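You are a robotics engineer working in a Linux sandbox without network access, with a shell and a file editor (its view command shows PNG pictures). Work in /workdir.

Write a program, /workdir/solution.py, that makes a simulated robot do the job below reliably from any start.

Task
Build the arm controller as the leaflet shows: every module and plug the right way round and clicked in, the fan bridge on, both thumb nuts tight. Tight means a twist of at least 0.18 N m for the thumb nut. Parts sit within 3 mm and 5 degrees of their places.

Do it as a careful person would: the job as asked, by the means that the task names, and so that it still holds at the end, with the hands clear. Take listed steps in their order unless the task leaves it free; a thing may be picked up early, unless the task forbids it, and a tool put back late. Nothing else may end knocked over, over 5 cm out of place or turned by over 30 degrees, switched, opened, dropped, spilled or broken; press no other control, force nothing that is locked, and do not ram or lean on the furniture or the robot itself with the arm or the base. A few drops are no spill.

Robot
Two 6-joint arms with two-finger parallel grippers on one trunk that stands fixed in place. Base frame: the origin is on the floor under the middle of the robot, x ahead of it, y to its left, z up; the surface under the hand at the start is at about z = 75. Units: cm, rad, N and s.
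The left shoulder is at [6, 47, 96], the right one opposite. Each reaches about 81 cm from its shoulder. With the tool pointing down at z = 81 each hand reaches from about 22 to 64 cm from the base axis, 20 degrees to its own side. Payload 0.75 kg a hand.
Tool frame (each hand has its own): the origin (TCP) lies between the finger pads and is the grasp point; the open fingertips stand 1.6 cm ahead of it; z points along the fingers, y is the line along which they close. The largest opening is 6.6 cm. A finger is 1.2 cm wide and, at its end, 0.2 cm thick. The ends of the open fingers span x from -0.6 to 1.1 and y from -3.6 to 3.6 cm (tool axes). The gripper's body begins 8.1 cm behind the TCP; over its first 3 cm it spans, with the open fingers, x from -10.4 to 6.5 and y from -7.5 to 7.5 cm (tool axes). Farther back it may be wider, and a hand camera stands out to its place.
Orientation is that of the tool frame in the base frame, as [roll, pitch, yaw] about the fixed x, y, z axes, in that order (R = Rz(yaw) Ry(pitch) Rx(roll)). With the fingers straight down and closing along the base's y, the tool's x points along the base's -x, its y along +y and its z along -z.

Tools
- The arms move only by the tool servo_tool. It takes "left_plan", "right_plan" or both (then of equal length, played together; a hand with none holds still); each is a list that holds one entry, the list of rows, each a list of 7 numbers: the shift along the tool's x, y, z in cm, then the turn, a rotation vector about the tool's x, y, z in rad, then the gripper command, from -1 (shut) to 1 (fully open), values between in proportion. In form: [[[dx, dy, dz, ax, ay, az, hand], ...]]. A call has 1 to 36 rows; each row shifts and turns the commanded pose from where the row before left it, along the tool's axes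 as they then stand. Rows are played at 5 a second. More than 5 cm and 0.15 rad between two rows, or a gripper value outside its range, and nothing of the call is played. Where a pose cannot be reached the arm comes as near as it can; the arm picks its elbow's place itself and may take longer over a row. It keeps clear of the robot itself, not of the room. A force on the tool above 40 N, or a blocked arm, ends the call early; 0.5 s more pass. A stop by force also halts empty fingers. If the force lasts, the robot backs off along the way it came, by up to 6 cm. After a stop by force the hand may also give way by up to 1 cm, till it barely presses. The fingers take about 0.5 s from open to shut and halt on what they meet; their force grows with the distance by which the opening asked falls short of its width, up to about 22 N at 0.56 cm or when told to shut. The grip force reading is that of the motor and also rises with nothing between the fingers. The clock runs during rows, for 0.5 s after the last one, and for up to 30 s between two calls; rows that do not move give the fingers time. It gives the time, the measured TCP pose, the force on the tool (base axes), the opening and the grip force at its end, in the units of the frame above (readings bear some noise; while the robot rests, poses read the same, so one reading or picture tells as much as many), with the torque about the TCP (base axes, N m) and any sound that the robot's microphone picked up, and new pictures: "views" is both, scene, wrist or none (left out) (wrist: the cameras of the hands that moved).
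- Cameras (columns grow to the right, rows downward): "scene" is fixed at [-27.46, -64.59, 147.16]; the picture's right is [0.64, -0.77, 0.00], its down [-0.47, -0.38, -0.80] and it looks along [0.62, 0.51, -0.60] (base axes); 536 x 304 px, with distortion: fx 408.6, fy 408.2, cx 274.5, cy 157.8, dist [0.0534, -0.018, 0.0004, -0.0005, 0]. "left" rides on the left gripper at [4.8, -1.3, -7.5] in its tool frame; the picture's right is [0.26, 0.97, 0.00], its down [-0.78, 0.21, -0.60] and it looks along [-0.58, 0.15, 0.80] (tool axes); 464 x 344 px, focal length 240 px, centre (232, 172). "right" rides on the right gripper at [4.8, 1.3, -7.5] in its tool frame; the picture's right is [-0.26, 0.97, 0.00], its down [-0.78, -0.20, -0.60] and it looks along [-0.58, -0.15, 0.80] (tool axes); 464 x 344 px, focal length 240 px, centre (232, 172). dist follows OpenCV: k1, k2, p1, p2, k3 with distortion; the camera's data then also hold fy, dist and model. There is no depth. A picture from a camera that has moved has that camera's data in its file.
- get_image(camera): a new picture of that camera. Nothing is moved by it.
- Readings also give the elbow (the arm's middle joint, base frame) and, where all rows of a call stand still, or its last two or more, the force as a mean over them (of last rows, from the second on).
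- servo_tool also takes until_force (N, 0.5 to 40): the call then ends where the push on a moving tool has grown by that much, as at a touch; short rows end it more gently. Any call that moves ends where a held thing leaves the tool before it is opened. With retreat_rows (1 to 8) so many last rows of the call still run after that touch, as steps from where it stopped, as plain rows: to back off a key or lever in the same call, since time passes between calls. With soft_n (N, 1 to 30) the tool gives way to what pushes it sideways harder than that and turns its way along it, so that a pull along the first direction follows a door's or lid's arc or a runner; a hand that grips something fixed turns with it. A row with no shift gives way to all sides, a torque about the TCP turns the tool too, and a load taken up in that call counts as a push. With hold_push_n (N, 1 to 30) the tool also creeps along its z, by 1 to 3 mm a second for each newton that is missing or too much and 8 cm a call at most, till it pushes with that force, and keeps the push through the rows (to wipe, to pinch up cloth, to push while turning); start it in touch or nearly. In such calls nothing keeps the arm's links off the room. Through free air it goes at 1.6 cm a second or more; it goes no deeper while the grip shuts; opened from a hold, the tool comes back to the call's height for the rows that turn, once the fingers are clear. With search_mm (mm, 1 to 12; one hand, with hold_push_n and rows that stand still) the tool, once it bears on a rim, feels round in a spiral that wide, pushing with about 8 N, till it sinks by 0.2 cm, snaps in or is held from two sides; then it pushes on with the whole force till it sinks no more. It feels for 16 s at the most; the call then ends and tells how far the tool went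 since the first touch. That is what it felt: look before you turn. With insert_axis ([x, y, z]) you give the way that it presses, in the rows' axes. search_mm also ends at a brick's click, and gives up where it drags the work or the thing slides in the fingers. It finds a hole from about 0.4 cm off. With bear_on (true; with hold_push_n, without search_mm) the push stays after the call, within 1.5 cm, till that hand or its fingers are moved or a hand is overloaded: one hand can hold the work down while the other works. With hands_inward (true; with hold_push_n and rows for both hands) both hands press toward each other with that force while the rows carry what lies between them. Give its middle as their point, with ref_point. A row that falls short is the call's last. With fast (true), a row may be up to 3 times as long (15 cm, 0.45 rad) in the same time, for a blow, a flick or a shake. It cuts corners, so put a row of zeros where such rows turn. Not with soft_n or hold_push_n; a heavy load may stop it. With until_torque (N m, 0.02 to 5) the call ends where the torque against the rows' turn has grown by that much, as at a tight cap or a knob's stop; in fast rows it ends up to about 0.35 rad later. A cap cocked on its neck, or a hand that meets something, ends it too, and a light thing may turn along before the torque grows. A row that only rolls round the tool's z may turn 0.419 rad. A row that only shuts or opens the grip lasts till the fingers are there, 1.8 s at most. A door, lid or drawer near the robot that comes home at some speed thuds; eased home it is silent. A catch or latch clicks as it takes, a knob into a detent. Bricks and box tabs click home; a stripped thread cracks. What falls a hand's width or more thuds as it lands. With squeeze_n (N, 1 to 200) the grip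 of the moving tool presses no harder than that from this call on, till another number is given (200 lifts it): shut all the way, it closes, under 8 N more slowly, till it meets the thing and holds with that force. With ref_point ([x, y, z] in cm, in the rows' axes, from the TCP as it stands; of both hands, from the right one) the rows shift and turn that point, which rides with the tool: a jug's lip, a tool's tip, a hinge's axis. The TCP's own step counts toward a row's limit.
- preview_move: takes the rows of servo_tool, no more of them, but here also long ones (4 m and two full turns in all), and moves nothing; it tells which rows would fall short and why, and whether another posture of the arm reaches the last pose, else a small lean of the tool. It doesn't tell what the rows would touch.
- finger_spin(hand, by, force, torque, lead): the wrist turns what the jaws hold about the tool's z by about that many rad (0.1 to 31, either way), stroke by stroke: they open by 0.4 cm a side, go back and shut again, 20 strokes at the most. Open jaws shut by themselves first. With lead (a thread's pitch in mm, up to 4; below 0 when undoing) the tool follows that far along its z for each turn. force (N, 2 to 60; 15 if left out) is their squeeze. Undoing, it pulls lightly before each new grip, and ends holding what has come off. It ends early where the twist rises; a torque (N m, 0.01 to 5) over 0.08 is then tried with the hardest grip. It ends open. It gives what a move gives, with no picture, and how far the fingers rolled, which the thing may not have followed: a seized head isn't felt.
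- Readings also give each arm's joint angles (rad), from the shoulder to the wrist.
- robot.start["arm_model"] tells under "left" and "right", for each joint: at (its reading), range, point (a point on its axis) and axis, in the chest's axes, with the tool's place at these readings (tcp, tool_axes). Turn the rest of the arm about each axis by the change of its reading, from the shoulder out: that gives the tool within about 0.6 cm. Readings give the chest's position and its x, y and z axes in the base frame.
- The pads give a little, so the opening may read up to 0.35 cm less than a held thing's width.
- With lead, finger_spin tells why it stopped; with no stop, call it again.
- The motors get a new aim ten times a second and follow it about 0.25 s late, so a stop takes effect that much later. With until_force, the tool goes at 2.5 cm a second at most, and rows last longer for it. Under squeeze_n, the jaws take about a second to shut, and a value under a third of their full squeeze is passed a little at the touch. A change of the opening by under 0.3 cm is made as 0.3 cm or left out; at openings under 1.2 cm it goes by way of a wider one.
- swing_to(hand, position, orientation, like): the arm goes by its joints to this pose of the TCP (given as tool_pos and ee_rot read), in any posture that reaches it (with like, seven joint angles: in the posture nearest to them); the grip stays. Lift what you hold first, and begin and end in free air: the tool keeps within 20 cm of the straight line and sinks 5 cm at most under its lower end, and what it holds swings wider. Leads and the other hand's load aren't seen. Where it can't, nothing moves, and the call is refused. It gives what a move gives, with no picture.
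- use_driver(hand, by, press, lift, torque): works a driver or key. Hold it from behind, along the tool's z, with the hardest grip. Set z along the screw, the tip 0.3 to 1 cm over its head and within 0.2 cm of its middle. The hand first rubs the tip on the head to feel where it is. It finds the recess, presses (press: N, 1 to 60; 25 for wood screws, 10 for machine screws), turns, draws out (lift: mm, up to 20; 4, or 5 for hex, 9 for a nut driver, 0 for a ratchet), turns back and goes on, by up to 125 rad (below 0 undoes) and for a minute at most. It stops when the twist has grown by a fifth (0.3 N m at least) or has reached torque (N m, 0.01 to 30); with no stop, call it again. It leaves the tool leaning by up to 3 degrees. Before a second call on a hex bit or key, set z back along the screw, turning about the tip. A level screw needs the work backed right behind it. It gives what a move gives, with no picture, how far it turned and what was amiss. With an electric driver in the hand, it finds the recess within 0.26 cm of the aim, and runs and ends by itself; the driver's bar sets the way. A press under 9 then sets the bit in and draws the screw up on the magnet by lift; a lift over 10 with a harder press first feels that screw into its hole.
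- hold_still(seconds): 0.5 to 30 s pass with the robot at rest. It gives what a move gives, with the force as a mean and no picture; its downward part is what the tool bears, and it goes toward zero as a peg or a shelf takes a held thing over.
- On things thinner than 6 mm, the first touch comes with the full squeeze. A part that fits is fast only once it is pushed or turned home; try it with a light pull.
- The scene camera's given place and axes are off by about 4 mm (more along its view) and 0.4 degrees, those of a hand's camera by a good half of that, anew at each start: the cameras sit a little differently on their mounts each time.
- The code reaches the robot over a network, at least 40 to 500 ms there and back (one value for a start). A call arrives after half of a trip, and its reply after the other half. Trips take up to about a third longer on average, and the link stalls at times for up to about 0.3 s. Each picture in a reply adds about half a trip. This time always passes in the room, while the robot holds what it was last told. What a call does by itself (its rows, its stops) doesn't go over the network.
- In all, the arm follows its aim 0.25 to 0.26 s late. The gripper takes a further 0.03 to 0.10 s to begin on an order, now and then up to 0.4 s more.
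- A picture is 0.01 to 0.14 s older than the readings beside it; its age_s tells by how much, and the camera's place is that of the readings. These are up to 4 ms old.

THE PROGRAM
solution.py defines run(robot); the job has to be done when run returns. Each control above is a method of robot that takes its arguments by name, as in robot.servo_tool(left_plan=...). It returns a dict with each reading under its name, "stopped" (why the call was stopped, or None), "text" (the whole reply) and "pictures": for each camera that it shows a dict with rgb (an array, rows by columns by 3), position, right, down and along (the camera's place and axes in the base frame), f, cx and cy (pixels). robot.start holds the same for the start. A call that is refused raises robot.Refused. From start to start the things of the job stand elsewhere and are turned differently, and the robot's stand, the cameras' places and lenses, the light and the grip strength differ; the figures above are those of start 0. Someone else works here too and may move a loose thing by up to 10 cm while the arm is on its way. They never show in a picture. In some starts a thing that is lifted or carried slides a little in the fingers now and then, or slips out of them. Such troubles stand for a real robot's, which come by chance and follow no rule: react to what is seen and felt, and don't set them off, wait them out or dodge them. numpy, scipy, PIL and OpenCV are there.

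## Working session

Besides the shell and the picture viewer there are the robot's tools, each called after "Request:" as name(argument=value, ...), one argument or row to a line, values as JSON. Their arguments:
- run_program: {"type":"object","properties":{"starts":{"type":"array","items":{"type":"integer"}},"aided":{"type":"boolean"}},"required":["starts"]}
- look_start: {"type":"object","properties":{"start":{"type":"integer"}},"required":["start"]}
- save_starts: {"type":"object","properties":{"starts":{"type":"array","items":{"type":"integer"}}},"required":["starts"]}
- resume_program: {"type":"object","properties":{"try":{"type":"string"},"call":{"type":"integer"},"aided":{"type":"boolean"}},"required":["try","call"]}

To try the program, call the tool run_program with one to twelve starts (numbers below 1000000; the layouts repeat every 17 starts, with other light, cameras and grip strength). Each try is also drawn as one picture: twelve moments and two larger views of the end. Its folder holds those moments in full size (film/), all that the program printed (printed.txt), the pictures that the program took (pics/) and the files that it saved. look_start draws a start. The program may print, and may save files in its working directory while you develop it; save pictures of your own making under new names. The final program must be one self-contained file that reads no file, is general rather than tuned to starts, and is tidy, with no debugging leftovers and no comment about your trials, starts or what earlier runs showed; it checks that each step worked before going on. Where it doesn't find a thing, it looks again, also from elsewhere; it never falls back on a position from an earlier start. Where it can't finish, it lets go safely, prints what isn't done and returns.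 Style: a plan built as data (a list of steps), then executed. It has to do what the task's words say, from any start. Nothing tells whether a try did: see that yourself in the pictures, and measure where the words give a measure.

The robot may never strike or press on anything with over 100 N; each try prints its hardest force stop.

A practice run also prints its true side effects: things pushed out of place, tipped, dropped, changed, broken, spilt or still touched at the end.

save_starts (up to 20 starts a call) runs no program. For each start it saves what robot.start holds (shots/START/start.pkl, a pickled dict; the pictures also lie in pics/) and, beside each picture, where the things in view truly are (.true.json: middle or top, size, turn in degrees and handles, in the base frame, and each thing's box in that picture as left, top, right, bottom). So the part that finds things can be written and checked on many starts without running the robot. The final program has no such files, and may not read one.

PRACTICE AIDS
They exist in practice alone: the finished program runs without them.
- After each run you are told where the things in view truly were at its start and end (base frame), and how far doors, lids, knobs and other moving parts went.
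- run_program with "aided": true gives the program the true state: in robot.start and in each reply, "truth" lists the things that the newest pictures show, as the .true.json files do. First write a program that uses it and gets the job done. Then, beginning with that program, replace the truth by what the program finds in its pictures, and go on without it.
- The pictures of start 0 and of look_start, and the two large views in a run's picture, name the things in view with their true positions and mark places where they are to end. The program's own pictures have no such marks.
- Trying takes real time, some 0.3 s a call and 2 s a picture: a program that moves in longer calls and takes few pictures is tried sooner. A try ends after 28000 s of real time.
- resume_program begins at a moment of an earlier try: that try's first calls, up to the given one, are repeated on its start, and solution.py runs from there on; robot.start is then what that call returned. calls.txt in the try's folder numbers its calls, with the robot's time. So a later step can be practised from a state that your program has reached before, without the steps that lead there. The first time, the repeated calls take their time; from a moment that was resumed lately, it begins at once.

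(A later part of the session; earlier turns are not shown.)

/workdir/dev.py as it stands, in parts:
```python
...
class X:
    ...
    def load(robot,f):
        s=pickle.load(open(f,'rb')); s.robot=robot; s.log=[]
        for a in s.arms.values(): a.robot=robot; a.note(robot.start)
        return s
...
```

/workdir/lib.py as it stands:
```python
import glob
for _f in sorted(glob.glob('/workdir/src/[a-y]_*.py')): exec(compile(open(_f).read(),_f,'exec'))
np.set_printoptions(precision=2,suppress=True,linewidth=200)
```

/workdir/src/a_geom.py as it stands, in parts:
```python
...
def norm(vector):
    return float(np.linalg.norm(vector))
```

```bash
cd /workdir; python - <<'E'
import pickle,numpy as np
np.set_printoptions(precision=2,suppress=True,linewidth=200)
R=pickle.load(open('runs/010_start105/res.pkl','rb'))
for k,v in R.items():
    v=np.array(v); print(k,'xy rms',np.sqrt((v[:,:,:2]**2).sum(2).mean(0)),'z rms',np.sqrt((v[:,:,2]**2).mean(0)))
for m in ('plain','frozen','stroke','fstroke'):
    v=np.concatenate([v for k,v in R.items() if k[2]==m]); xy=np.linalg.norm(v[:,:,:2],axis=2)
    print(m,'rms',np.sqrt((xy**2).mean(0)),'best of',np.minimum.accumulate(xy[:,:5],1).mean(0),'max',xy.max(0),'descent plain',xy[0::2,5].round(1),v[0::2,5,2].round(1),'frozen',xy[1::2,5].round(1),v[1::2,5,2].round(1))
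E
```

```text
('left', 33, 'plain') xy rms [2.52 1.1  1.01 1.29 1.57 1.49] z rms [5.5  2.05 1.25 1.52 2.01 3.79]
('left', 33, 'frozen') xy rms [1.78 0.95 1.33 1.29 0.95 1.79] z rms [6.66 1.36 1.61 1.6  1.38 3.29]
('left', 33, 'stroke') xy rms [0.87 3.24 1.16 1.23 1.41 0.84] z rms [ 1.44 10.69  0.58  0.81  1.06  1.13]
('left', 33, 'fstroke') xy rms [2.59 1.49 1.43 1.41 1.3  1.21] z rms [4.9  3.07 1.21 1.39 1.17 1.28]
('left', 42, 'plain') xy rms [1.72 1.02 0.89 0.82 1.12 0.89] z rms [1.19 1.78 2.02 3.03 3.79 4.49]
('left', 42, 'frozen') xy rms [1.46 0.82 0.96 1.12 0.82 0.86] z rms [3.52 1.47 2.28 1.39 1.34 4.58]
('left', 42, 'stroke') xy rms [1.36 2.07 1.85 1.48 1.79 0.95] z rms [2.22 4.75 7.31 4.17 2.68 3.04]
('left', 42, 'fstroke') xy rms [2.1  2.59 1.75 1.95 1.75 1.35] z rms [6.54 7.18 3.52 5.11 1.63 7.05]
('right', 35, 'plain') xy rms [1.71 1.35 1.04 1.32 1.35 1.81] z rms [5.27 2.88 3.64 2.87 2.48 4.48]
('right', 35, 'frozen') xy rms [2.02 1.17 1.04 1.22 1.21 1.12] z rms [6.04 2.78 2.21 2.28 2.4  3.96]
('right', 35, 'stroke') xy rms [1.69 2.56 1.27 1.41 1.52 1.13] z rms [5.6  7.37 3.04 1.44 3.01 2.96]
('right', 35, 'fstroke') xy rms [1.77 2.91 1.2  1.01 1.11 0.89] z rms [7.31 3.38 2.69 1.13 1.23 1.15]
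plain rms [2.02 1.17 0.98 1.17 1.36 1.45] best of [1.68 0.92 0.65 0.57 0.55] max [4.67 2.03 2.   2.48 2.23 3.28] descent plain [1.4 3.3 0.7 0.4 1.5 1.3 1.3 2.1 1.7] [2.7 4.6 4.4 2.8 5.  5.3 5.2 4.3 4. ] frozen [0.  0.2 0.4 0.2 0.8 0.  2.5 0.6 2.1] [4.6 4.  1.2 3.3 3.8 5.9 6.2 0.4 4.5]
frozen rms [1.77 0.99 1.12 1.21 1.   1.31] best of [1.6  0.87 0.7  0.56 0.49] max [3.1  1.76 2.26 2.04 1.92 3.08] descent plain [1.7 3.1 2.5 1.2 0.2 1.  0.2 1.5 0.6] [3.5 4.6 4.4 5.1 0.1 5.  3.3 3.8 3.4] frozen [0.2 0.4 0.4 0.4 0.1 1.3 0.4 1.6 1.4] [2.5 1.2 2.1 0.2 5.1 7.  1.8 4.4 5.9]
stroke rms [1.35 2.67 1.46 1.38 1.58 0.98] best of [1.17 0.96 0.81 0.71 0.7 ] max [2.7  4.84 3.07 2.64 2.73 1.71] descent plain [0.3 0.1 0.5 0.8 0.5 0.8 0.3 1.7 1.4] [ 0.  -0.7  0.2  2.9  2.2 -1.1 -0.1  3.3 -0.1] frozen [1.5 1.1 0.7 1.  0.6 1.6 1.1 0.1 1.2] [-2.5  0.7  0.6  5.4 -1.5 -3.1  4.7  0.2  4.4]
fstroke rms [2.18 2.41 1.48 1.51 1.41 1.16] best of [1.95 1.16 0.91 0.76 0.65] max [4.3  5.1  2.59 3.38 2.55 2.06] descent plain [1.1 1.4 0.2 1.8 0.2 0.8 1.3 0.6 0.6] [ 0.5  0.  -0.5 -0.3  1.3  0.5  0.   1.   1.3] frozen [1.3 1.7 1.  0.4 2.1 1.6 0.9 0.6 1. ] [-1.3 -2.  -1.9  5.5 -1.8 16.2  1.8 -0.1  1.4]
```

```bash
cd /workdir; ls; wc -l src/*.py dev.py; cat src/a_geom.py src/b_shape.py src/c_models.py
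```

```text
P.json
__pycache__
bundle.log
bundle.py
d_vision_old.py
data.py
dev.py
fing.npy
fing.py
head0.py
kin0.py
lib.py
m.py
models_dev.py
mont.py
pics
poses.pkl
runs
scene_dev.py
shots
solution.py
src
start0
state1.pkl
state_bridge.pkl
state_nut.pkl
state_nut2.pkl
state_plug.pkl
state_plug2.pkl
state_plugged.pkl
state_processor.pkl
state_red.pkl
state_regulator.pkl
state_relay.pkl
state_white.pkl
state_yellow.pkl
t1.py
t2.py
t3.py
t4.py
up.py
v
   52 src/a_geom.py
   51 src/b_shape.py
  101 src/c_models.py
  248 src/d_vision.py
   49 src/e_kin.py
   88 src/f_arm.py
   84 dev.py
  673 total
import numpy as np
import cv2
from scipy import sparse
from scipy.spatial.transform import Rotation


# ---------------------------------------------------------------- poses (4 x 4, cm)

def frame(position=(0, 0, 0), axes=None):
    pose = np.eye(4)
    pose[:3, 3] = position
    if axes is not None:
        pose[:3, :3] = axes
    return pose


def turn(x=0.0, y=0.0, z=0.0):
    """Pose of a pure turn, given as a rotation vector."""
    return frame(axes=Rotation.from_rotvec([x, y, z]).as_matrix())


def shift(x=0.0, y=0.0, z=0.0):
    return frame((x, y, z))


def inverse(pose):
    return frame(-pose[:3, :3].T @ pose[:3, 3], pose[:3, :3].T)


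def apply(pose, points):
    return np.asarray(points, float) @ pose[:3, :3].T + pose[:3, 3]


def to_vector(pose):
    return np.r_[pose[:3, 3], Rotation.from_matrix(pose[:3, :3]).as_rotvec()]


def from_vector(vector):
    return frame(vector[:3], Rotation.from_rotvec(vector[3:]).as_matrix())


def heading(pose):
    return float(np.arctan2(pose[1, 0] - pose[0, 1], pose[0, 0] + pose[1, 1]))


def wrap(angle):
    return (angle + np.pi) % (2 * np.pi) - np.pi


def norm(vector):
    return float(np.linalg.norm(vector))


# ---------------------------------------------------------------- solids

def prism(colour, ring, z0, z1):
    ring = np.asarray(ring, float)
    return colour, np.c_[ring, np.full(len(ring), z0)], np.c_[ring, np.full(len(ring), z1)]


def box(colour, x, y, size_x, size_y, z0, z1, bevel=0.0):
    a, b = size_x / 2, size_y / 2
    half = [(a, b - bevel), (a - bevel, b), (bevel - a, b), (-a, b - bevel)] if bevel else [(a, b), (-a, b)]
    return prism(colour, np.r_[half, -np.array(half)] + (x, y), z0, z1)


def cylinder(colour, x, y, radius, z0, z1, sides=16, phase=0.0):
    angles = phase + np.arange(sides) * 2 * np.pi / sides
    return prism(colour, np.c_[x + radius * np.cos(angles), y + radius * np.sin(angles)], z0, z1)


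def walls(colour, x, y, size_x, size_y, thickness, z0, z1):
    """Four walls round an opening of the given size."""
    t = thickness
    return ([box(colour, x + s * (size_x + t) / 2, y, t, size_y + 2 * t, z0, z1) for s in (-1, 1)]
            + [box(colour, x, y + s * (size_y + t) / 2, size_x, t, z0, z1) for s in (-1, 1)])


class Shape:
    """Convex solids. Faces with one colour and one facing share a shade; colour None is not compared."""

    def __init__(self, solids):
        points, self.faces, normals, self.shade_of, shades = [], [], [], [], {}
        for colour, low, high in solids:
            n, first = len(low), len(points)
            points += [*low, *high]
            rings = [n + np.arange(n), np.arange(n)[::-1]]
            if norm(high - low) > 0.05:
                rings += [np.array([i, (i + 1) % n, n + (i + 1) % n, n + i]) for i in range(n)]
            for ring in rings:
                corners = np.array([points[first + i] for i in ring])
                normal = np.cross(corners, np.roll(corners, -1, 0)).sum(0)
                normal /= norm(normal)
                level = abs(normal[2]) > 0.7
                facing = 'level' if level else round(np.arctan2(normal[1], normal[0]) * 4 / np.pi + 0.01) % 8
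                self.faces.append(first + ring)
                normals.append(normal)
                self.shade_of.append(shades.setdefault((colour, facing), len(shades)) if colour else -1)
        self.points, self.normals = np.array(points), np.array(normals)
        self.anchors = np.array([ring[0] for ring in self.faces])
        self.shades = np.array([np.array(colour) * (1.0 if facing == 'level' else 0.7)
                                for colour, facing in shades]).reshape(-1, 3)



# ---------------------------------------------------------------- the kit
# Each thing's origin is the middle of its underside; its axes are the board's once it is in place:
# x from the drivers toward the processor, y toward the BASE socket.

BLACK, DARK, STEEL = (22, 22, 25), (48, 48, 52), (175, 175, 178)
TRAY_BLUE, BOARD_GREEN = (90, 145, 178), (42, 100, 68)
PCB_TOP, SOCKET_TOP, POST_TOP, STUD_TOP = 1.72, 2.14, 4.6, 6.0
TRAY_SIZE, TRAY_FLOOR = np.array([20.9, 49.9]), 0.4

SOCKETS = {                                       # middle and size of the opening
    'processor': (2.625, 3.62, 2.14, 4.97),
    'regulator': (2.63, -2.21, 1.96, 3.15),
    'relay': (3.64, -6.61, 1.35, 1.72),
    'BASE': (-2.50, 5.435, 1.94, 1.555),
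    'LIFT': (-2.50, 1.715, 1.94, 1.555),
    'GRIP': (-2.50, -2.00, 1.94, 1.555),
    'inner terminal': (-0.80, -5.62, 1.14, 2.05),
    'outer terminal': (-4.30, -6.21, 1.14, 2.05),
}
STUDS = {'first stud': (0.83, 7.835), 'second stud': (0.83, -7.835)}


def board_shape():
    solids = [box((85, 85, 95), 0, 0, 12, 18.4, 0.2, 1.12, 0.15), box(BOARD_GREEN, 0, 0, 11.04, 17.36, PCB_TOP - 0.16, PCB_TOP)]
    solids += [cylinder(STEEL, x, y, 0.24, PCB_TOP, PCB_TOP + 0.005, 12) for x in (-5.09, 5.09) for y in (-8.12, 8.12)]
    for socket in SOCKETS.values():
        solids += walls(DARK, *socket, 0.135, PCB_TOP, SOCKET_TOP)
    for i, (x, y) in enumerate(STUDS.values()):
        solids += [cylinder((45, 70 + i, 20), x, y, 0.57, PCB_TOP, POST_TOP, 6, np.pi / 6),
                   cylinder((150, 125 + i, 35), x, y, 0.57, POST_TOP, POST_TOP + 0.005, 6, np.pi / 6),
                   cylinder((150, 150 + i, 150), x, y, 0.27, POST_TOP, STUD_TOP, 12)]
    lettering = [(4.8, 3.75, 7.3), (-4.45, 5.6, 2.3), (-4.45, 1.8, 2.3), (-4.45, -1.95, 2.3)]
    return Shape(solids + [box(None, x, y, 0.6, length, PCB_TOP, PCB_TOP + 0.003) for x, y, length in lettering])


def tray_shape():
    inner = TRAY_SIZE - 0.64
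    return Shape([box(TRAY_BLUE, 0, 0, *inner, TRAY_FLOOR - 0.01, TRAY_FLOOR), box((165, 162, 165), 0, 0, 70, 100, -0.01, 0)]
                 + walls((80, 135, 170), 0, 0, *inner, 0.32, 0, 0.98))


def processor_shape():
    return Shape([box(BLACK, 0, 0, 1.9, 4.7, 0, 0.8), box((90, 45, 125), 0, 0, 2.42, 5.19, 0.8, 0.94),
                  box(STEEL, 0, -0.19, 1.98, 2.38, 0.94, 1.88), box((176, 176, 178), 0, -2.085, 0.86, 0.73, 0.94, 1.28),
                  box(DARK, 0.3, 1.8, 0.76, 0.76, 0.94, 1.13), box((180, 175, 170), -0.7, 1.9, 0.35, 0.49, 0.94, 1.2)])


def regulator_shape():
    return Shape([box(BLACK, 0, 0, 1.7, 2.9, 0, 0.8), box((35, 55, 130), 0, 0, 2.23, 3.4, 0.8, 0.92),
                  box((65, 65, 70), 0, 0.7, 1.29, 1.31, 0.92, 1.82, 0.12)]
                 + [cylinder(STEEL, x, -0.895, 0.4, 0.92, 1.9) for x in (-0.495, 0.495)])


def relay_shape():
    return Shape([box(BLACK, 0, 0, 1.08, 1.45, 0, 0.75), box((225, 135, 40), 0, 0, 1.57, 1.965, 0.75, 2.35)])


def driver_shape(colour):
    fin, bed = tuple(0.95 * np.array(colour)), tuple(0.5 * np.array(colour))
    return Shape([box(BLACK, 0, 0, 1.65, 1.35, 0, 0.8), box(colour, 0, 0, 2.2, 1.81, 0.8, 0.94),
                  box(bed, 0.305, 0, 1.385, 1.38, 0.94, 1.23), box(DARK, -0.73, 0.4, 0.29, 0.375, 0.94, 1.13),
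                  cylinder(STEEL, -0.75, -0.4, 0.21, 0.94, 1.15, 12)]
                 + [box(fin, 0.305, 0.313 * i, 1.385, 0.128, 1.23, 2.2) for i in range(-2, 3)])


def plug_shape():
    poles = (-0.75, -0.25, 0.25, 0.75)
    return Shape([box((35, 120, 65), 0, 0, 0.9, 1.75, 0, 0.76), box((60, 165, 95), 0, 0, 1.36, 2.16, 0.76, 2.2)]
                 + [cylinder(STEEL, 0.21, y, 0.185, 2.2, 2.205, 12) for y in poles]
                 + [box(BLACK, -0.68, y, 0.02, 0.295, 1.09, 1.51) for y in poles])


def bridge_shape():
    return Shape([box((30, 135, 215), 0, 0, 4.4, 18.0, 0, 0.36), box(DARK, 0, 0, 3.97, 3.94, 0.36, 1.56, 0.2),
                  cylinder((30, 30, 36), 0, 0, 1.865, 1.56, 1.562, 24), cylinder((70, 70, 76), 0, 0, 0.71, 1.56, 1.564)]
                 + [cylinder((35, 75, 110), 0, y, 0.37, 0.36, 0.365) for y in (-7.84, 7.84)])


def nut_shape():
    return Shape([cylinder((110, 100, 30), 0, 0, 0.75, 0, 0.42), cylinder((175, 150, 45), 0, 0, 1.3, 0.42, 1.36, 32),
                  cylinder(BLACK, 0, 0, 0.335, 1.36, 1.365)])


def finger_shape(side):
    """A finger and its carrier in the tool's axes, with the jaws shut."""
    def section(z, x0, x1, y0, y1):
        return np.array([(x1, y1, z), (x0, y1, z), (x0, y0, z), (x1, y0, z)])

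    carrier = np.array([(1.9, -3.8), (2.45, -4.2), (2.75, -4.8), (2.7, -5.4), (2.2, -6.0), (2.1, -8.1), (-1.5, -8.1), (-1.5, -3.8)])
    solids = [(section(-6.0, -2.8, 2.32, 0.7, 3.55), section(1.5, -0.13, 0.82, 0, 0.3)),
              (np.insert(carrier, 1, 3.6, 1), np.insert(carrier, 1, 0.6, 1))]
    return Shape([(None, (a * [1, side, 1])[::side], (b * [1, side, 1])[::side]) for a, b in solids])


FINGERS = {side: finger_shape(side) for side in (-1, 1)}
FINGERTIP = np.array([0.35, 0.0, 1.5])
FINGER_EDGES = np.array([[(0.58, 0, 1.496), (0.06, 0, 1.506)],
                         [(-0.258, 0.035, 1.148), (-1.576, 0.392, -2.549)],
                         [(0.865, 0.407, 1.253), (1.362, 1.468, -1.2)]])
```

```bash
cd /workdir; cat src/d_vision.py src/e_kin.py src/f_arm.py
```

```text
# ---------------------------------------------------------------- vision: draw the models, compare, correct

SOFTNESS = 0.65


def blur(image, sigma):
    return cv2.GaussianBlur(image, (0, 0), sigma, borderType=cv2.BORDER_REPLICATE)


def grow(mask, radius):
    return cv2.dilate(mask.astype(np.uint8), np.ones((2 * radius + 1,) * 2, np.uint8)) > 0


def sample(image, pixels):
    pixels = np.ascontiguousarray(pixels[:, None], np.float32)
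    return cv2.remap(image, pixels, None, cv2.INTER_CUBIC, borderMode=cv2.BORDER_REPLICATE)[:, 0]


class Body:
    def __init__(self, shape, pose):
        self.shape, self.pose = shape, pose


class View:
    """A picture of a hand camera with the pose that the camera is believed to have had."""

    def __init__(self, picture, pose):
        self.image = picture['rgb'].astype(np.float32)
        self.focal, self.centre = picture['f'], np.array([picture['cx'], picture['cy']]) - 0.5
        self.size = np.array(self.image.shape[1::-1])
        self.pose = pose

    def project(self, points):
        local = apply(inverse(self.pose), points)
        return self.focal * local[..., :2] / np.maximum(local[..., 2:], 0.5) + self.centre

    def rays(self, pixels):
        flat = (np.asarray(pixels, float) - self.centre) / self.focal
        return np.concatenate([flat, np.ones_like(flat[..., :1])], -1) @ self.pose[:3, :3].T

    def on_plane(self, pixels, height):
        rays = self.rays(pixels)
        return self.pose[:3, 3] + rays * (height - self.pose[2, 3]) / np.minimum(rays[..., 2:], -1e-3)

    def window(self, bodies, margin):
        """The part of the picture round these bodies, as (low corner, high corner); None if out of sight."""
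        pixels = np.vstack([self.project(apply(body.pose, body.shape.points)) for body in bodies])
        low = np.maximum(pixels.min(0) - margin, 0).astype(int)
        high = np.minimum(pixels.max(0) + margin, self.size).astype(int)
        return (low, high) if (high - low).min() > margin + 4 else None

    def crop(self, window):
        (u0, v0), (u1, v1) = window
        return self.image[v0:v1, u0:u1]


class Drawing:
    """The bodies as a view would show them in a window, finer than its pixels."""

    def __init__(self, view, bodies, window, fine=2):
        low, high = window
        self.window, self.fine = window, fine
        self.width, self.height = high - low
        xs, ys = (((np.arange(n * fine) + 0.5) / fine - 0.5 + low[i] - view.centre[i]).astype(np.float32)
                  / np.float32(view.focal) for i, n in enumerate(high - low))
        near = np.zeros((len(ys), len(xs)), np.float32)
        label = np.zeros(near.shape, np.int16)
        shades, self.owners = [np.zeros((1, 3))], [None]
        for body in bodies:
            self._draw(body.shape, inverse(view.pose) @ body.pose, len(self.owners), xs, ys, near, label)
            shades.append(body.shape.shades)
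            self.owners += [body] * len(body.shape.shades)
        self.shades = np.vstack(shades).astype(np.float32)
        count = self.width * self.height
        cells = label.reshape(self.height, fine, self.width, fine).transpose(0, 2, 1, 3).reshape(count, -1)
        self.cover = sparse.csr_matrix((np.full(cells.size, fine ** -2, np.float32), cells.ravel(),
                                        np.arange(count + 1) * fine ** 2), shape=(count, len(self.shades)))
        self.known = (cells.min(1) > 0).reshape(self.height, self.width)
        self.label, self.near = label[fine // 2::fine, fine // 2::fine], near[fine // 2::fine, fine // 2::fine]

    @staticmethod
    def _draw(shape, pose, first, xs, ys, near, label):
        points, normals = apply(pose, shape.points), shape.normals @ pose[:3, :3].T
        offsets = (normals * points[shape.anchors]).sum(1)
        flat = points[:, :2] / np.maximum(points[:, 2:], 1e-3)
        columns, rows = np.searchsorted(xs, flat[:, 0]), np.searchsorted(ys, flat[:, 1])
        for face in np.flatnonzero(offsets < -1e-3):
            ring = shape.faces[face]
            c0, c1, r0, r1 = columns[ring].min(), columns[ring].max(), rows[ring].min(), rows[ring].max()
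            if c0 == c1 or r0 == r1:
                continue
            x, y = xs[c0:c1], ys[r0:r1, None]
            p, q = points[ring].T, points[np.roll(ring, 1)].T
            a, b, c = p[1] * q[2] - p[2] * q[1], p[2] * q[0] - p[0] * q[2], p[0] * q[1] - p[1] * q[0]
            limits = (-(b * y + c) / np.where(a == 0, 1e-12, a)).astype(np.float32)
            inside = ((x >= limits[:, a >= 0].max(1, keepdims=True, initial=-9))
                      & (x <= limits[:, a < 0].min(1, keepdims=True, initial=9)))
            slope = (normals[face] / offsets[face]).astype(np.float32)
            nearness = slope[0] * x + (slope[1] * y + slope[2])
            inside &= nearness > near[r0:r1, c0:c1]
            np.copyto(near[r0:r1, c0:c1], nearness, where=inside)
            label[r0:r1, c0:c1][inside] = first + shape.shade_of[face] if shape.shade_of[face] >= 0 else 0

    def mask(self, bodies):
        return np.array([any(owner is body for body in bodies) for owner in self.owners])[self.label]

    def paint(self, shades):
        return (self.cover @ shades).reshape(self.height, self.width, 3)

    def best_shades(self, image, softness, stiffness):
        """The shades that best explain the image, held near the usual ones by stiffness."""
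        usable = (~grow(~self.known, 2)).astype(np.float32)[..., None]
        areas = (self.cover.T @ usable.ravel())[:, None]
        gain = ((image * usable).sum((0, 1)) + 1) / ((self.paint(self.shades) * usable).sum((0, 1)) + 1)
        usual = self.shades * np.clip(gain, 0.5, 1.8).astype(np.float32)
        shades = usual.copy()
        for _ in range(8):
            rest = blur((image - blur(self.paint(shades), softness)) * usable, softness)
            shades += 1.4 * (self.cover.T @ rest.reshape(-1, 3) + stiffness * (usual - shades)) / (areas + stiffness)
        return shades


def edge_band(image, sigma):
    return blur(image, sigma) - blur(image, 2 * sigma + 1.5)


def align(view, bodies, movers, origin, doubt, scales=(2.0, 1.2, 0.7, 0.7)):
    """Move the movers as one rigid thing so that their drawing lies on the picture.

    The motion is counted along and about the axes of origin; doubt is the covariance expected of those six.
    Returns the motion, the covariance that is left and how well the edges agree (0 to 1).
    """
    spread, total = np.linalg.cholesky(doubt + 1e-12 * np.eye(6)), np.zeros(6)
    starts = [body.pose for body in movers]
    motion, covariance, agreement = np.eye(4), doubt, 0.0
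    for scale in scales:
        window = view.window(movers, int(6 + 4 * scale))
        if window is None:
            break
        drawing = Drawing(view, bodies, window, 2 if scale > 1 or np.prod(window[1] - window[0]) > 30000 else 3)
        image = view.crop(window)
        model = blur(drawing.paint(drawing.best_shades(image, SOFTNESS, 6.0 * scale ** 3)), SOFTNESS)
        hidden = grow(~drawing.known, 2)
        model[hidden] = image[hidden]
        seen, wanted = edge_band(image, scale), edge_band(model, scale)
        slopes = np.stack([cv2.Scharr(wanted, -1, 1, 0), cv2.Scharr(wanted, -1, 0, 1)], -1) / 32
        strength = blur((slopes ** 2).sum((2, 3)), scale + 0.5)
        reach = int(1.5 + scale)
        kernel = np.ones((2 * reach + 1,) * 2, np.uint8)
        own = drawing.mask(movers)
        own_near = cv2.dilate(drawing.near * own, kernel)
        chosen = ((own_near > cv2.dilate(drawing.near * ~own, kernel)) & ~grow(hidden, int(scale))
                  & (strength > (1.5 / scale) ** 2))
        chosen[:2], chosen[-2:], chosen[:, :2], chosen[:, -2:] = False, False, False, False
        rows, columns = np.nonzero(chosen)
        if len(rows) < 40:
            agreement = 0.0
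            break
        stride = len(rows) // 12000 + 1
        rows, columns = rows[::stride], columns[::stride]
        pixels = np.c_[columns, rows] + window[0]
        points = view.pose[:3, 3] + view.rays(pixels) / own_near[rows, columns, None]
        points = apply(inverse(motion @ origin), points)

        def where(vector):
            return view.project(apply(origin @ from_vector(vector), points)) - window[0]

        here = where(total)
        flow = np.stack([(where(total + 1e-4 * step) - here) * 1e4 for step in np.eye(6)], -1) @ spread
        noise = np.sqrt((1.5 / scale) ** 2 + (0.35 * scale) ** 2 * strength[rows, columns])[:, None]
        jacobian = (slopes[rows, columns] @ flow / noise[..., None]).reshape(-1, 6)
        wanted = wanted[rows, columns] / noise
        for _ in range(8):
            found = sample(seen, where(total)) / noise
            errors = found - wanted
            weights = np.repeat(1 / (1 + (errors ** 2).sum(1) / 3), 3) * stride / (250 * scale)
            covariance = np.linalg.inv(jacobian.T @ (jacobian * weights[:, None]) + np.eye(6))
            total -= spread @ covariance @ (jacobian.T @ (weights * errors.ravel()) + np.linalg.solve(spread, total))
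        covariance = spread @ covariance @ spread.T
        found = np.clip(found, -4, 4)
        agreement = float((found * wanted).sum() / (norm(found) * norm(wanted) + 1e-9))
        motion = origin @ from_vector(total) @ inverse(origin)
        for body, start in zip(movers, starts):
            body.pose = motion @ start
    return motion, covariance, agreement


def slide(view, bodies, movers, reach, scale=1.2):
    """The shift in pixels, up to reach, at which the movers' drawing best matches the picture, and the match."""
    window = view.window(movers, 6)
    if window is None:
        return np.zeros(2), 0.0
    drawing = Drawing(view, bodies, window, 1)
    mask = (grow(drawing.mask(movers), 3) & ~grow(~drawing.known, 2)).astype(np.float32)
    if mask.sum() < 60:
        return np.zeros(2), 0.0
    known = drawing.known.astype(np.float32)[..., None]
    model = drawing.paint(drawing.shades)
    model = np.where(known > 0, model, blur(model * known, 3) / (blur(known, 3)[..., None] + 1e-3))

    def band(image):
        root = np.sqrt(image + 8)
        return blur(root, scale) - blur(root, 4 * scale)

    (u0, v0), (u1, v1) = window
    area = np.pad(band(view.image), ((reach, reach), (reach, reach), (0, 0)))[v0:v1 + 2 * reach, u0:u1 + 2 * reach]
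    model = band(model) * mask[..., None]
    energy = cv2.matchTemplate((area ** 2).sum(2), mask, cv2.TM_CCORR)
    match = cv2.matchTemplate(area, model, cv2.TM_CCORR) / np.sqrt((energy + 0.02 * mask.sum()) * (model ** 2).sum() + 1e-6)
    _, best, _, place = cv2.minMaxLoc(match)
    return np.array(place, float) - reach, best



def spreads(*values):
    return np.diag(np.square(values))


def camera_offset(views):
    """How far a camera lies from its given place on the hand, by the fingers' outlines in (view, opening) pairs."""
    offset = np.zeros(3)
    greys = [blur(view.image.mean(2), 0.7) for view, _ in views]
    for reach in (22, 16, 10, 6, 3, 2):
        steps = np.arange(-reach, reach + 0.1, 0.25)
        slopes, gaps = [], []
        for (view, opening), grey in zip(views, greys):
            for side in (-1, 1):
                edges = (FINGER_EDGES + (0, opening / 2, 0)) * (1, side, 1) - offset
                inside = view.project(edges.mean((0, 1)))
                for edge, count in zip(edges, (5, 24, 24)):
                    points = np.linspace(*edge, count)
                    pixels = view.project(points)
                    normal = (pixels[-1] - pixels[0])[::-1] * (-1, 1)
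                    normal *= np.sign(normal @ (pixels[0] - inside)) / norm(normal)
                    line = (pixels[:, None] + steps[:, None] * normal).reshape(-1, 2)
                    rise = 4 * np.gradient(sample(grey, line).reshape(count, -1), axis=1)
                    rise *= sample(grey, line - 2 * normal).reshape(count, -1) < 75
                    clear = rise.max(1) > 10
                    gaps.append(steps[rise.argmax(1)][clear])
                    slopes.append(np.stack([(view.project(points - 0.01 * axis) - pixels) @ normal / 0.01
                                            for axis in np.eye(3)], 1)[clear])
        slopes, gaps, change = np.vstack(slopes), np.concatenate(gaps), np.zeros(3)
        for _ in range(10):
            weighted = slopes.T / np.sqrt(1 + ((gaps - slopes @ change) / 0.5) ** 2)
            change = np.linalg.solve(weighted @ slopes + 4 * np.eye(3), weighted @ gaps - 4 * offset)
        offset += change
    return offset


# ---------------------------------------------------------------- arm geometry

SHOULDER = {'left': np.array([6.0, 47.0, 96.0]), 'right': np.array([6.0, -47.0, 96.0])}
UPPER_ARM, FOREARM, HAND, ELBOW_SET = np.hypot(30.0, 6.0), 30.0, 19.97, np.arctan2(6.0, 30.0)
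POINTING_DOWN = turn(y=np.pi)


def about_y(angle):
    c, s = np.cos(angle), np.sin(angle)
    return np.array([[c, 0, s], [0, 1, 0], [-s, 0, c]])


def about_z(angle):
    c, s = np.cos(angle), np.sin(angle)
    return np.array([[c, -s, 0], [s, c, 0], [0, 0, 1]])


def tool_pose(hand, q):
    upper, fore = q[1] + ELBOW_SET, q[1] + q[2]
    wrist = [UPPER_ARM * np.sin(upper) + FOREARM * np.sin(fore), 0, UPPER_ARM * np.cos(upper) + FOREARM * np.cos(fore)]
    axes = about_z(q[0]) @ about_y(fore) @ about_z(q[3]) @ about_y(q[4]) @ about_z(q[5])
    return frame(SHOULDER[hand] + about_z(q[0]) @ wrist + HAND * axes[:, 2], axes)


def joint_angles(hand, pose):
    """The six angles for a tool pose; beyond its reach, the arm is stretched toward it."""
    x, y, z = pose[:3, 3] - HAND * pose[:3, 2] - SHOULDER[hand]
    cosine = (x * x + y * y + z * z - UPPER_ARM ** 2 - FOREARM ** 2) / (2 * UPPER_ARM * FOREARM)
    bend, waist = np.arccos(np.clip(cosine, -1, 1)), np.arctan2(y, x)
    upper = np.arctan2(np.hypot(x, y), z) - np.arctan2(FOREARM * np.sin(bend), UPPER_ARM + FOREARM * np.cos(bend))
    m = (about_z(waist) @ about_y(upper + bend)).T @ pose[:3, :3]
    return np.array([waist, upper - ELBOW_SET, bend + ELBOW_SET, np.arctan2(m[1, 2], m[0, 2]),
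                     np.arccos(np.clip(m[2, 2], -1, 1)), np.arctan2(m[2, 1], -m[2, 0])])


def path_rows(hand, start, goal, stride):
    """Rows of servo_tool, less the gripper's value, for a straight path; the tool turns as the joints lead it."""
    q0, q1 = joint_angles(hand, start), joint_angles(hand, goal)
    count = max(1, int(np.ceil(norm(goal[:3, 3] - start[:3, 3]) / stride)))
    while True:
        poses = [frame(start[:3, 3] + k * (goal[:3, 3] - start[:3, 3]), tool_pose(hand, q0 + k * (q1 - q0))[:3, :3])
                 for k in np.linspace(0, 1, count + 1)]
        rows = np.array([to_vector(inverse(a) @ b) for a, b in zip(poses, poses[1:])])
        largest = np.linalg.norm(rows[:, 3:], axis=1).max()
        if largest < 0.13:
            return rows
        count = int(count * largest / 0.13) + 1


# ---------------------------------------------------------------- an arm that learns where it truly is

FULL_OPENING = 6.6
WORK_MIDDLE = np.array([35.0, 0.0, 75.0])
FAULT_DOUBT = spreads(*[0.025] * 6, 0.01, 0.01, 1.0, 1.0, 0.4, 0.03, *[0.08] * 3, *[0.005] * 3)
PLAY = spreads(0.07, 0.07, 0.05, 0.004, 0.004, 0.003)


class Arm:
    """Its faults are the joints' offsets, the sag of two of them, the stand's place and the camera's seat."""

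    def __init__(self, robot, name):
        self.robot, self.name = robot, name
        self.note(robot.start)
        self.faults, self.fault_doubt, self.slack = np.zeros(len(FAULT_DOUBT)), FAULT_DOUBT.copy(), np.eye(4)
        picture = robot.start['pictures'][name]
        axes = Rotation.from_matrix(np.stack([picture['right'], picture['down'], picture['along']], 1)).as_matrix()
        self.mount = inverse(self.read) @ frame(picture['position'], axes)
        self.mount = shift(*camera_offset([(View(picture, self.mount), self.width)])) @ self.mount
        self.opening = self.width

    def note(self, reply):
        self.reply = reply
        self.read = frame(reply[f'{self.name}_tool_pos'], Rotation.from_euler('xyz', reply[f'{self.name}_ee_rot']).as_matrix())
        self.width = reply[f'{self.name}_width']
        return reply

    def model(self, read, faults):
        q = joint_angles(self.name, read)
        lever = norm((read[:3, 3] - SHOULDER[self.name])[:2]) / 50 - 1
        q += faults[:6] + (0, faults[6] * lever, faults[7] * np.cos(q[1] + q[2]), 0, 0, 0)
        stand = shift(*(WORK_MIDDLE + faults[8:11])) @ turn(z=faults[11]) @ shift(*-WORK_MIDDLE)
        return stand @ tool_pose(self.name, q) @ from_vector(faults[12:])

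    @property
    def pose(self):
        return self.model(self.read, self.faults) @ self.slack

    def reading_at(self, goal):
        read = goal
        for _ in range(4):
            read = read @ inverse(self.model(read, self.faults) @ self.slack) @ goal
        return read

    def doubt(self):
        """Covariance of the tool's true pose along and about its own axes, and how it depends on the faults."""
        back = inverse(self.model(self.read, self.faults))
        slopes = np.stack([to_vector(back @ self.model(self.read, self.faults + 1e-5 * step)) * 1e5
                           for step in np.eye(len(self.faults))], 1)
        return slopes @ self.fault_doubt @ slopes.T + PLAY, slopes

    def learn(self, seen, doubt_left):
        """Take in that a picture shows the tool at this pose."""
        doubt, slopes = self.doubt()
        gain = self.fault_doubt @ slopes.T @ np.linalg.inv(doubt)
        self.faults = self.faults + gain @ to_vector(inverse(self.model(self.read, self.faults)) @ seen)
        self.fault_doubt = self.fault_doubt + gain @ (doubt_left - doubt) @ gain.T + 2e-4 * FAULT_DOUBT
        self.slack = inverse(self.model(self.read, self.faults)) @ seen

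    def fingers(self):
        return [Body(FINGERS[side], self.pose @ shift(y=side * self.width / 2)) for side in (-1, 1)]

    def picture(self):
        reply = self.robot.get_image(camera=self.name)
        self.slack = np.eye(4)
        return View(reply['pictures'][self.name], self.pose @ self.mount)

    def play(self, rows, **options):
        grip = 2 * self.opening / FULL_OPENING - 1
        rows = [[*map(float, row), float(np.clip(grip, -1, 1))] for row in rows]
        for first in range(0, len(rows), 36):
            if self.note(self.robot.servo_tool(**{f'{self.name}_plan': [rows[first:first + 36]]}, **options))['stopped']:
                break
        return self.reply

    def wait(self, rows=1, **options):
        return self.play(np.zeros((rows, 6)), **options)

    def move(self, *goals, stride=3.0, **options):
        aims = [self.read] + [self.reading_at(goal) for goal in goals]
        rows = [path_rows(self.name, a, b, stride) for a, b in zip(aims, aims[1:])]
        return self.play(np.vstack(rows + [np.zeros(6)]), **options)

    def jaws(self, opening, **options):
        self.opening = opening
        return self.wait(3, **options)
```

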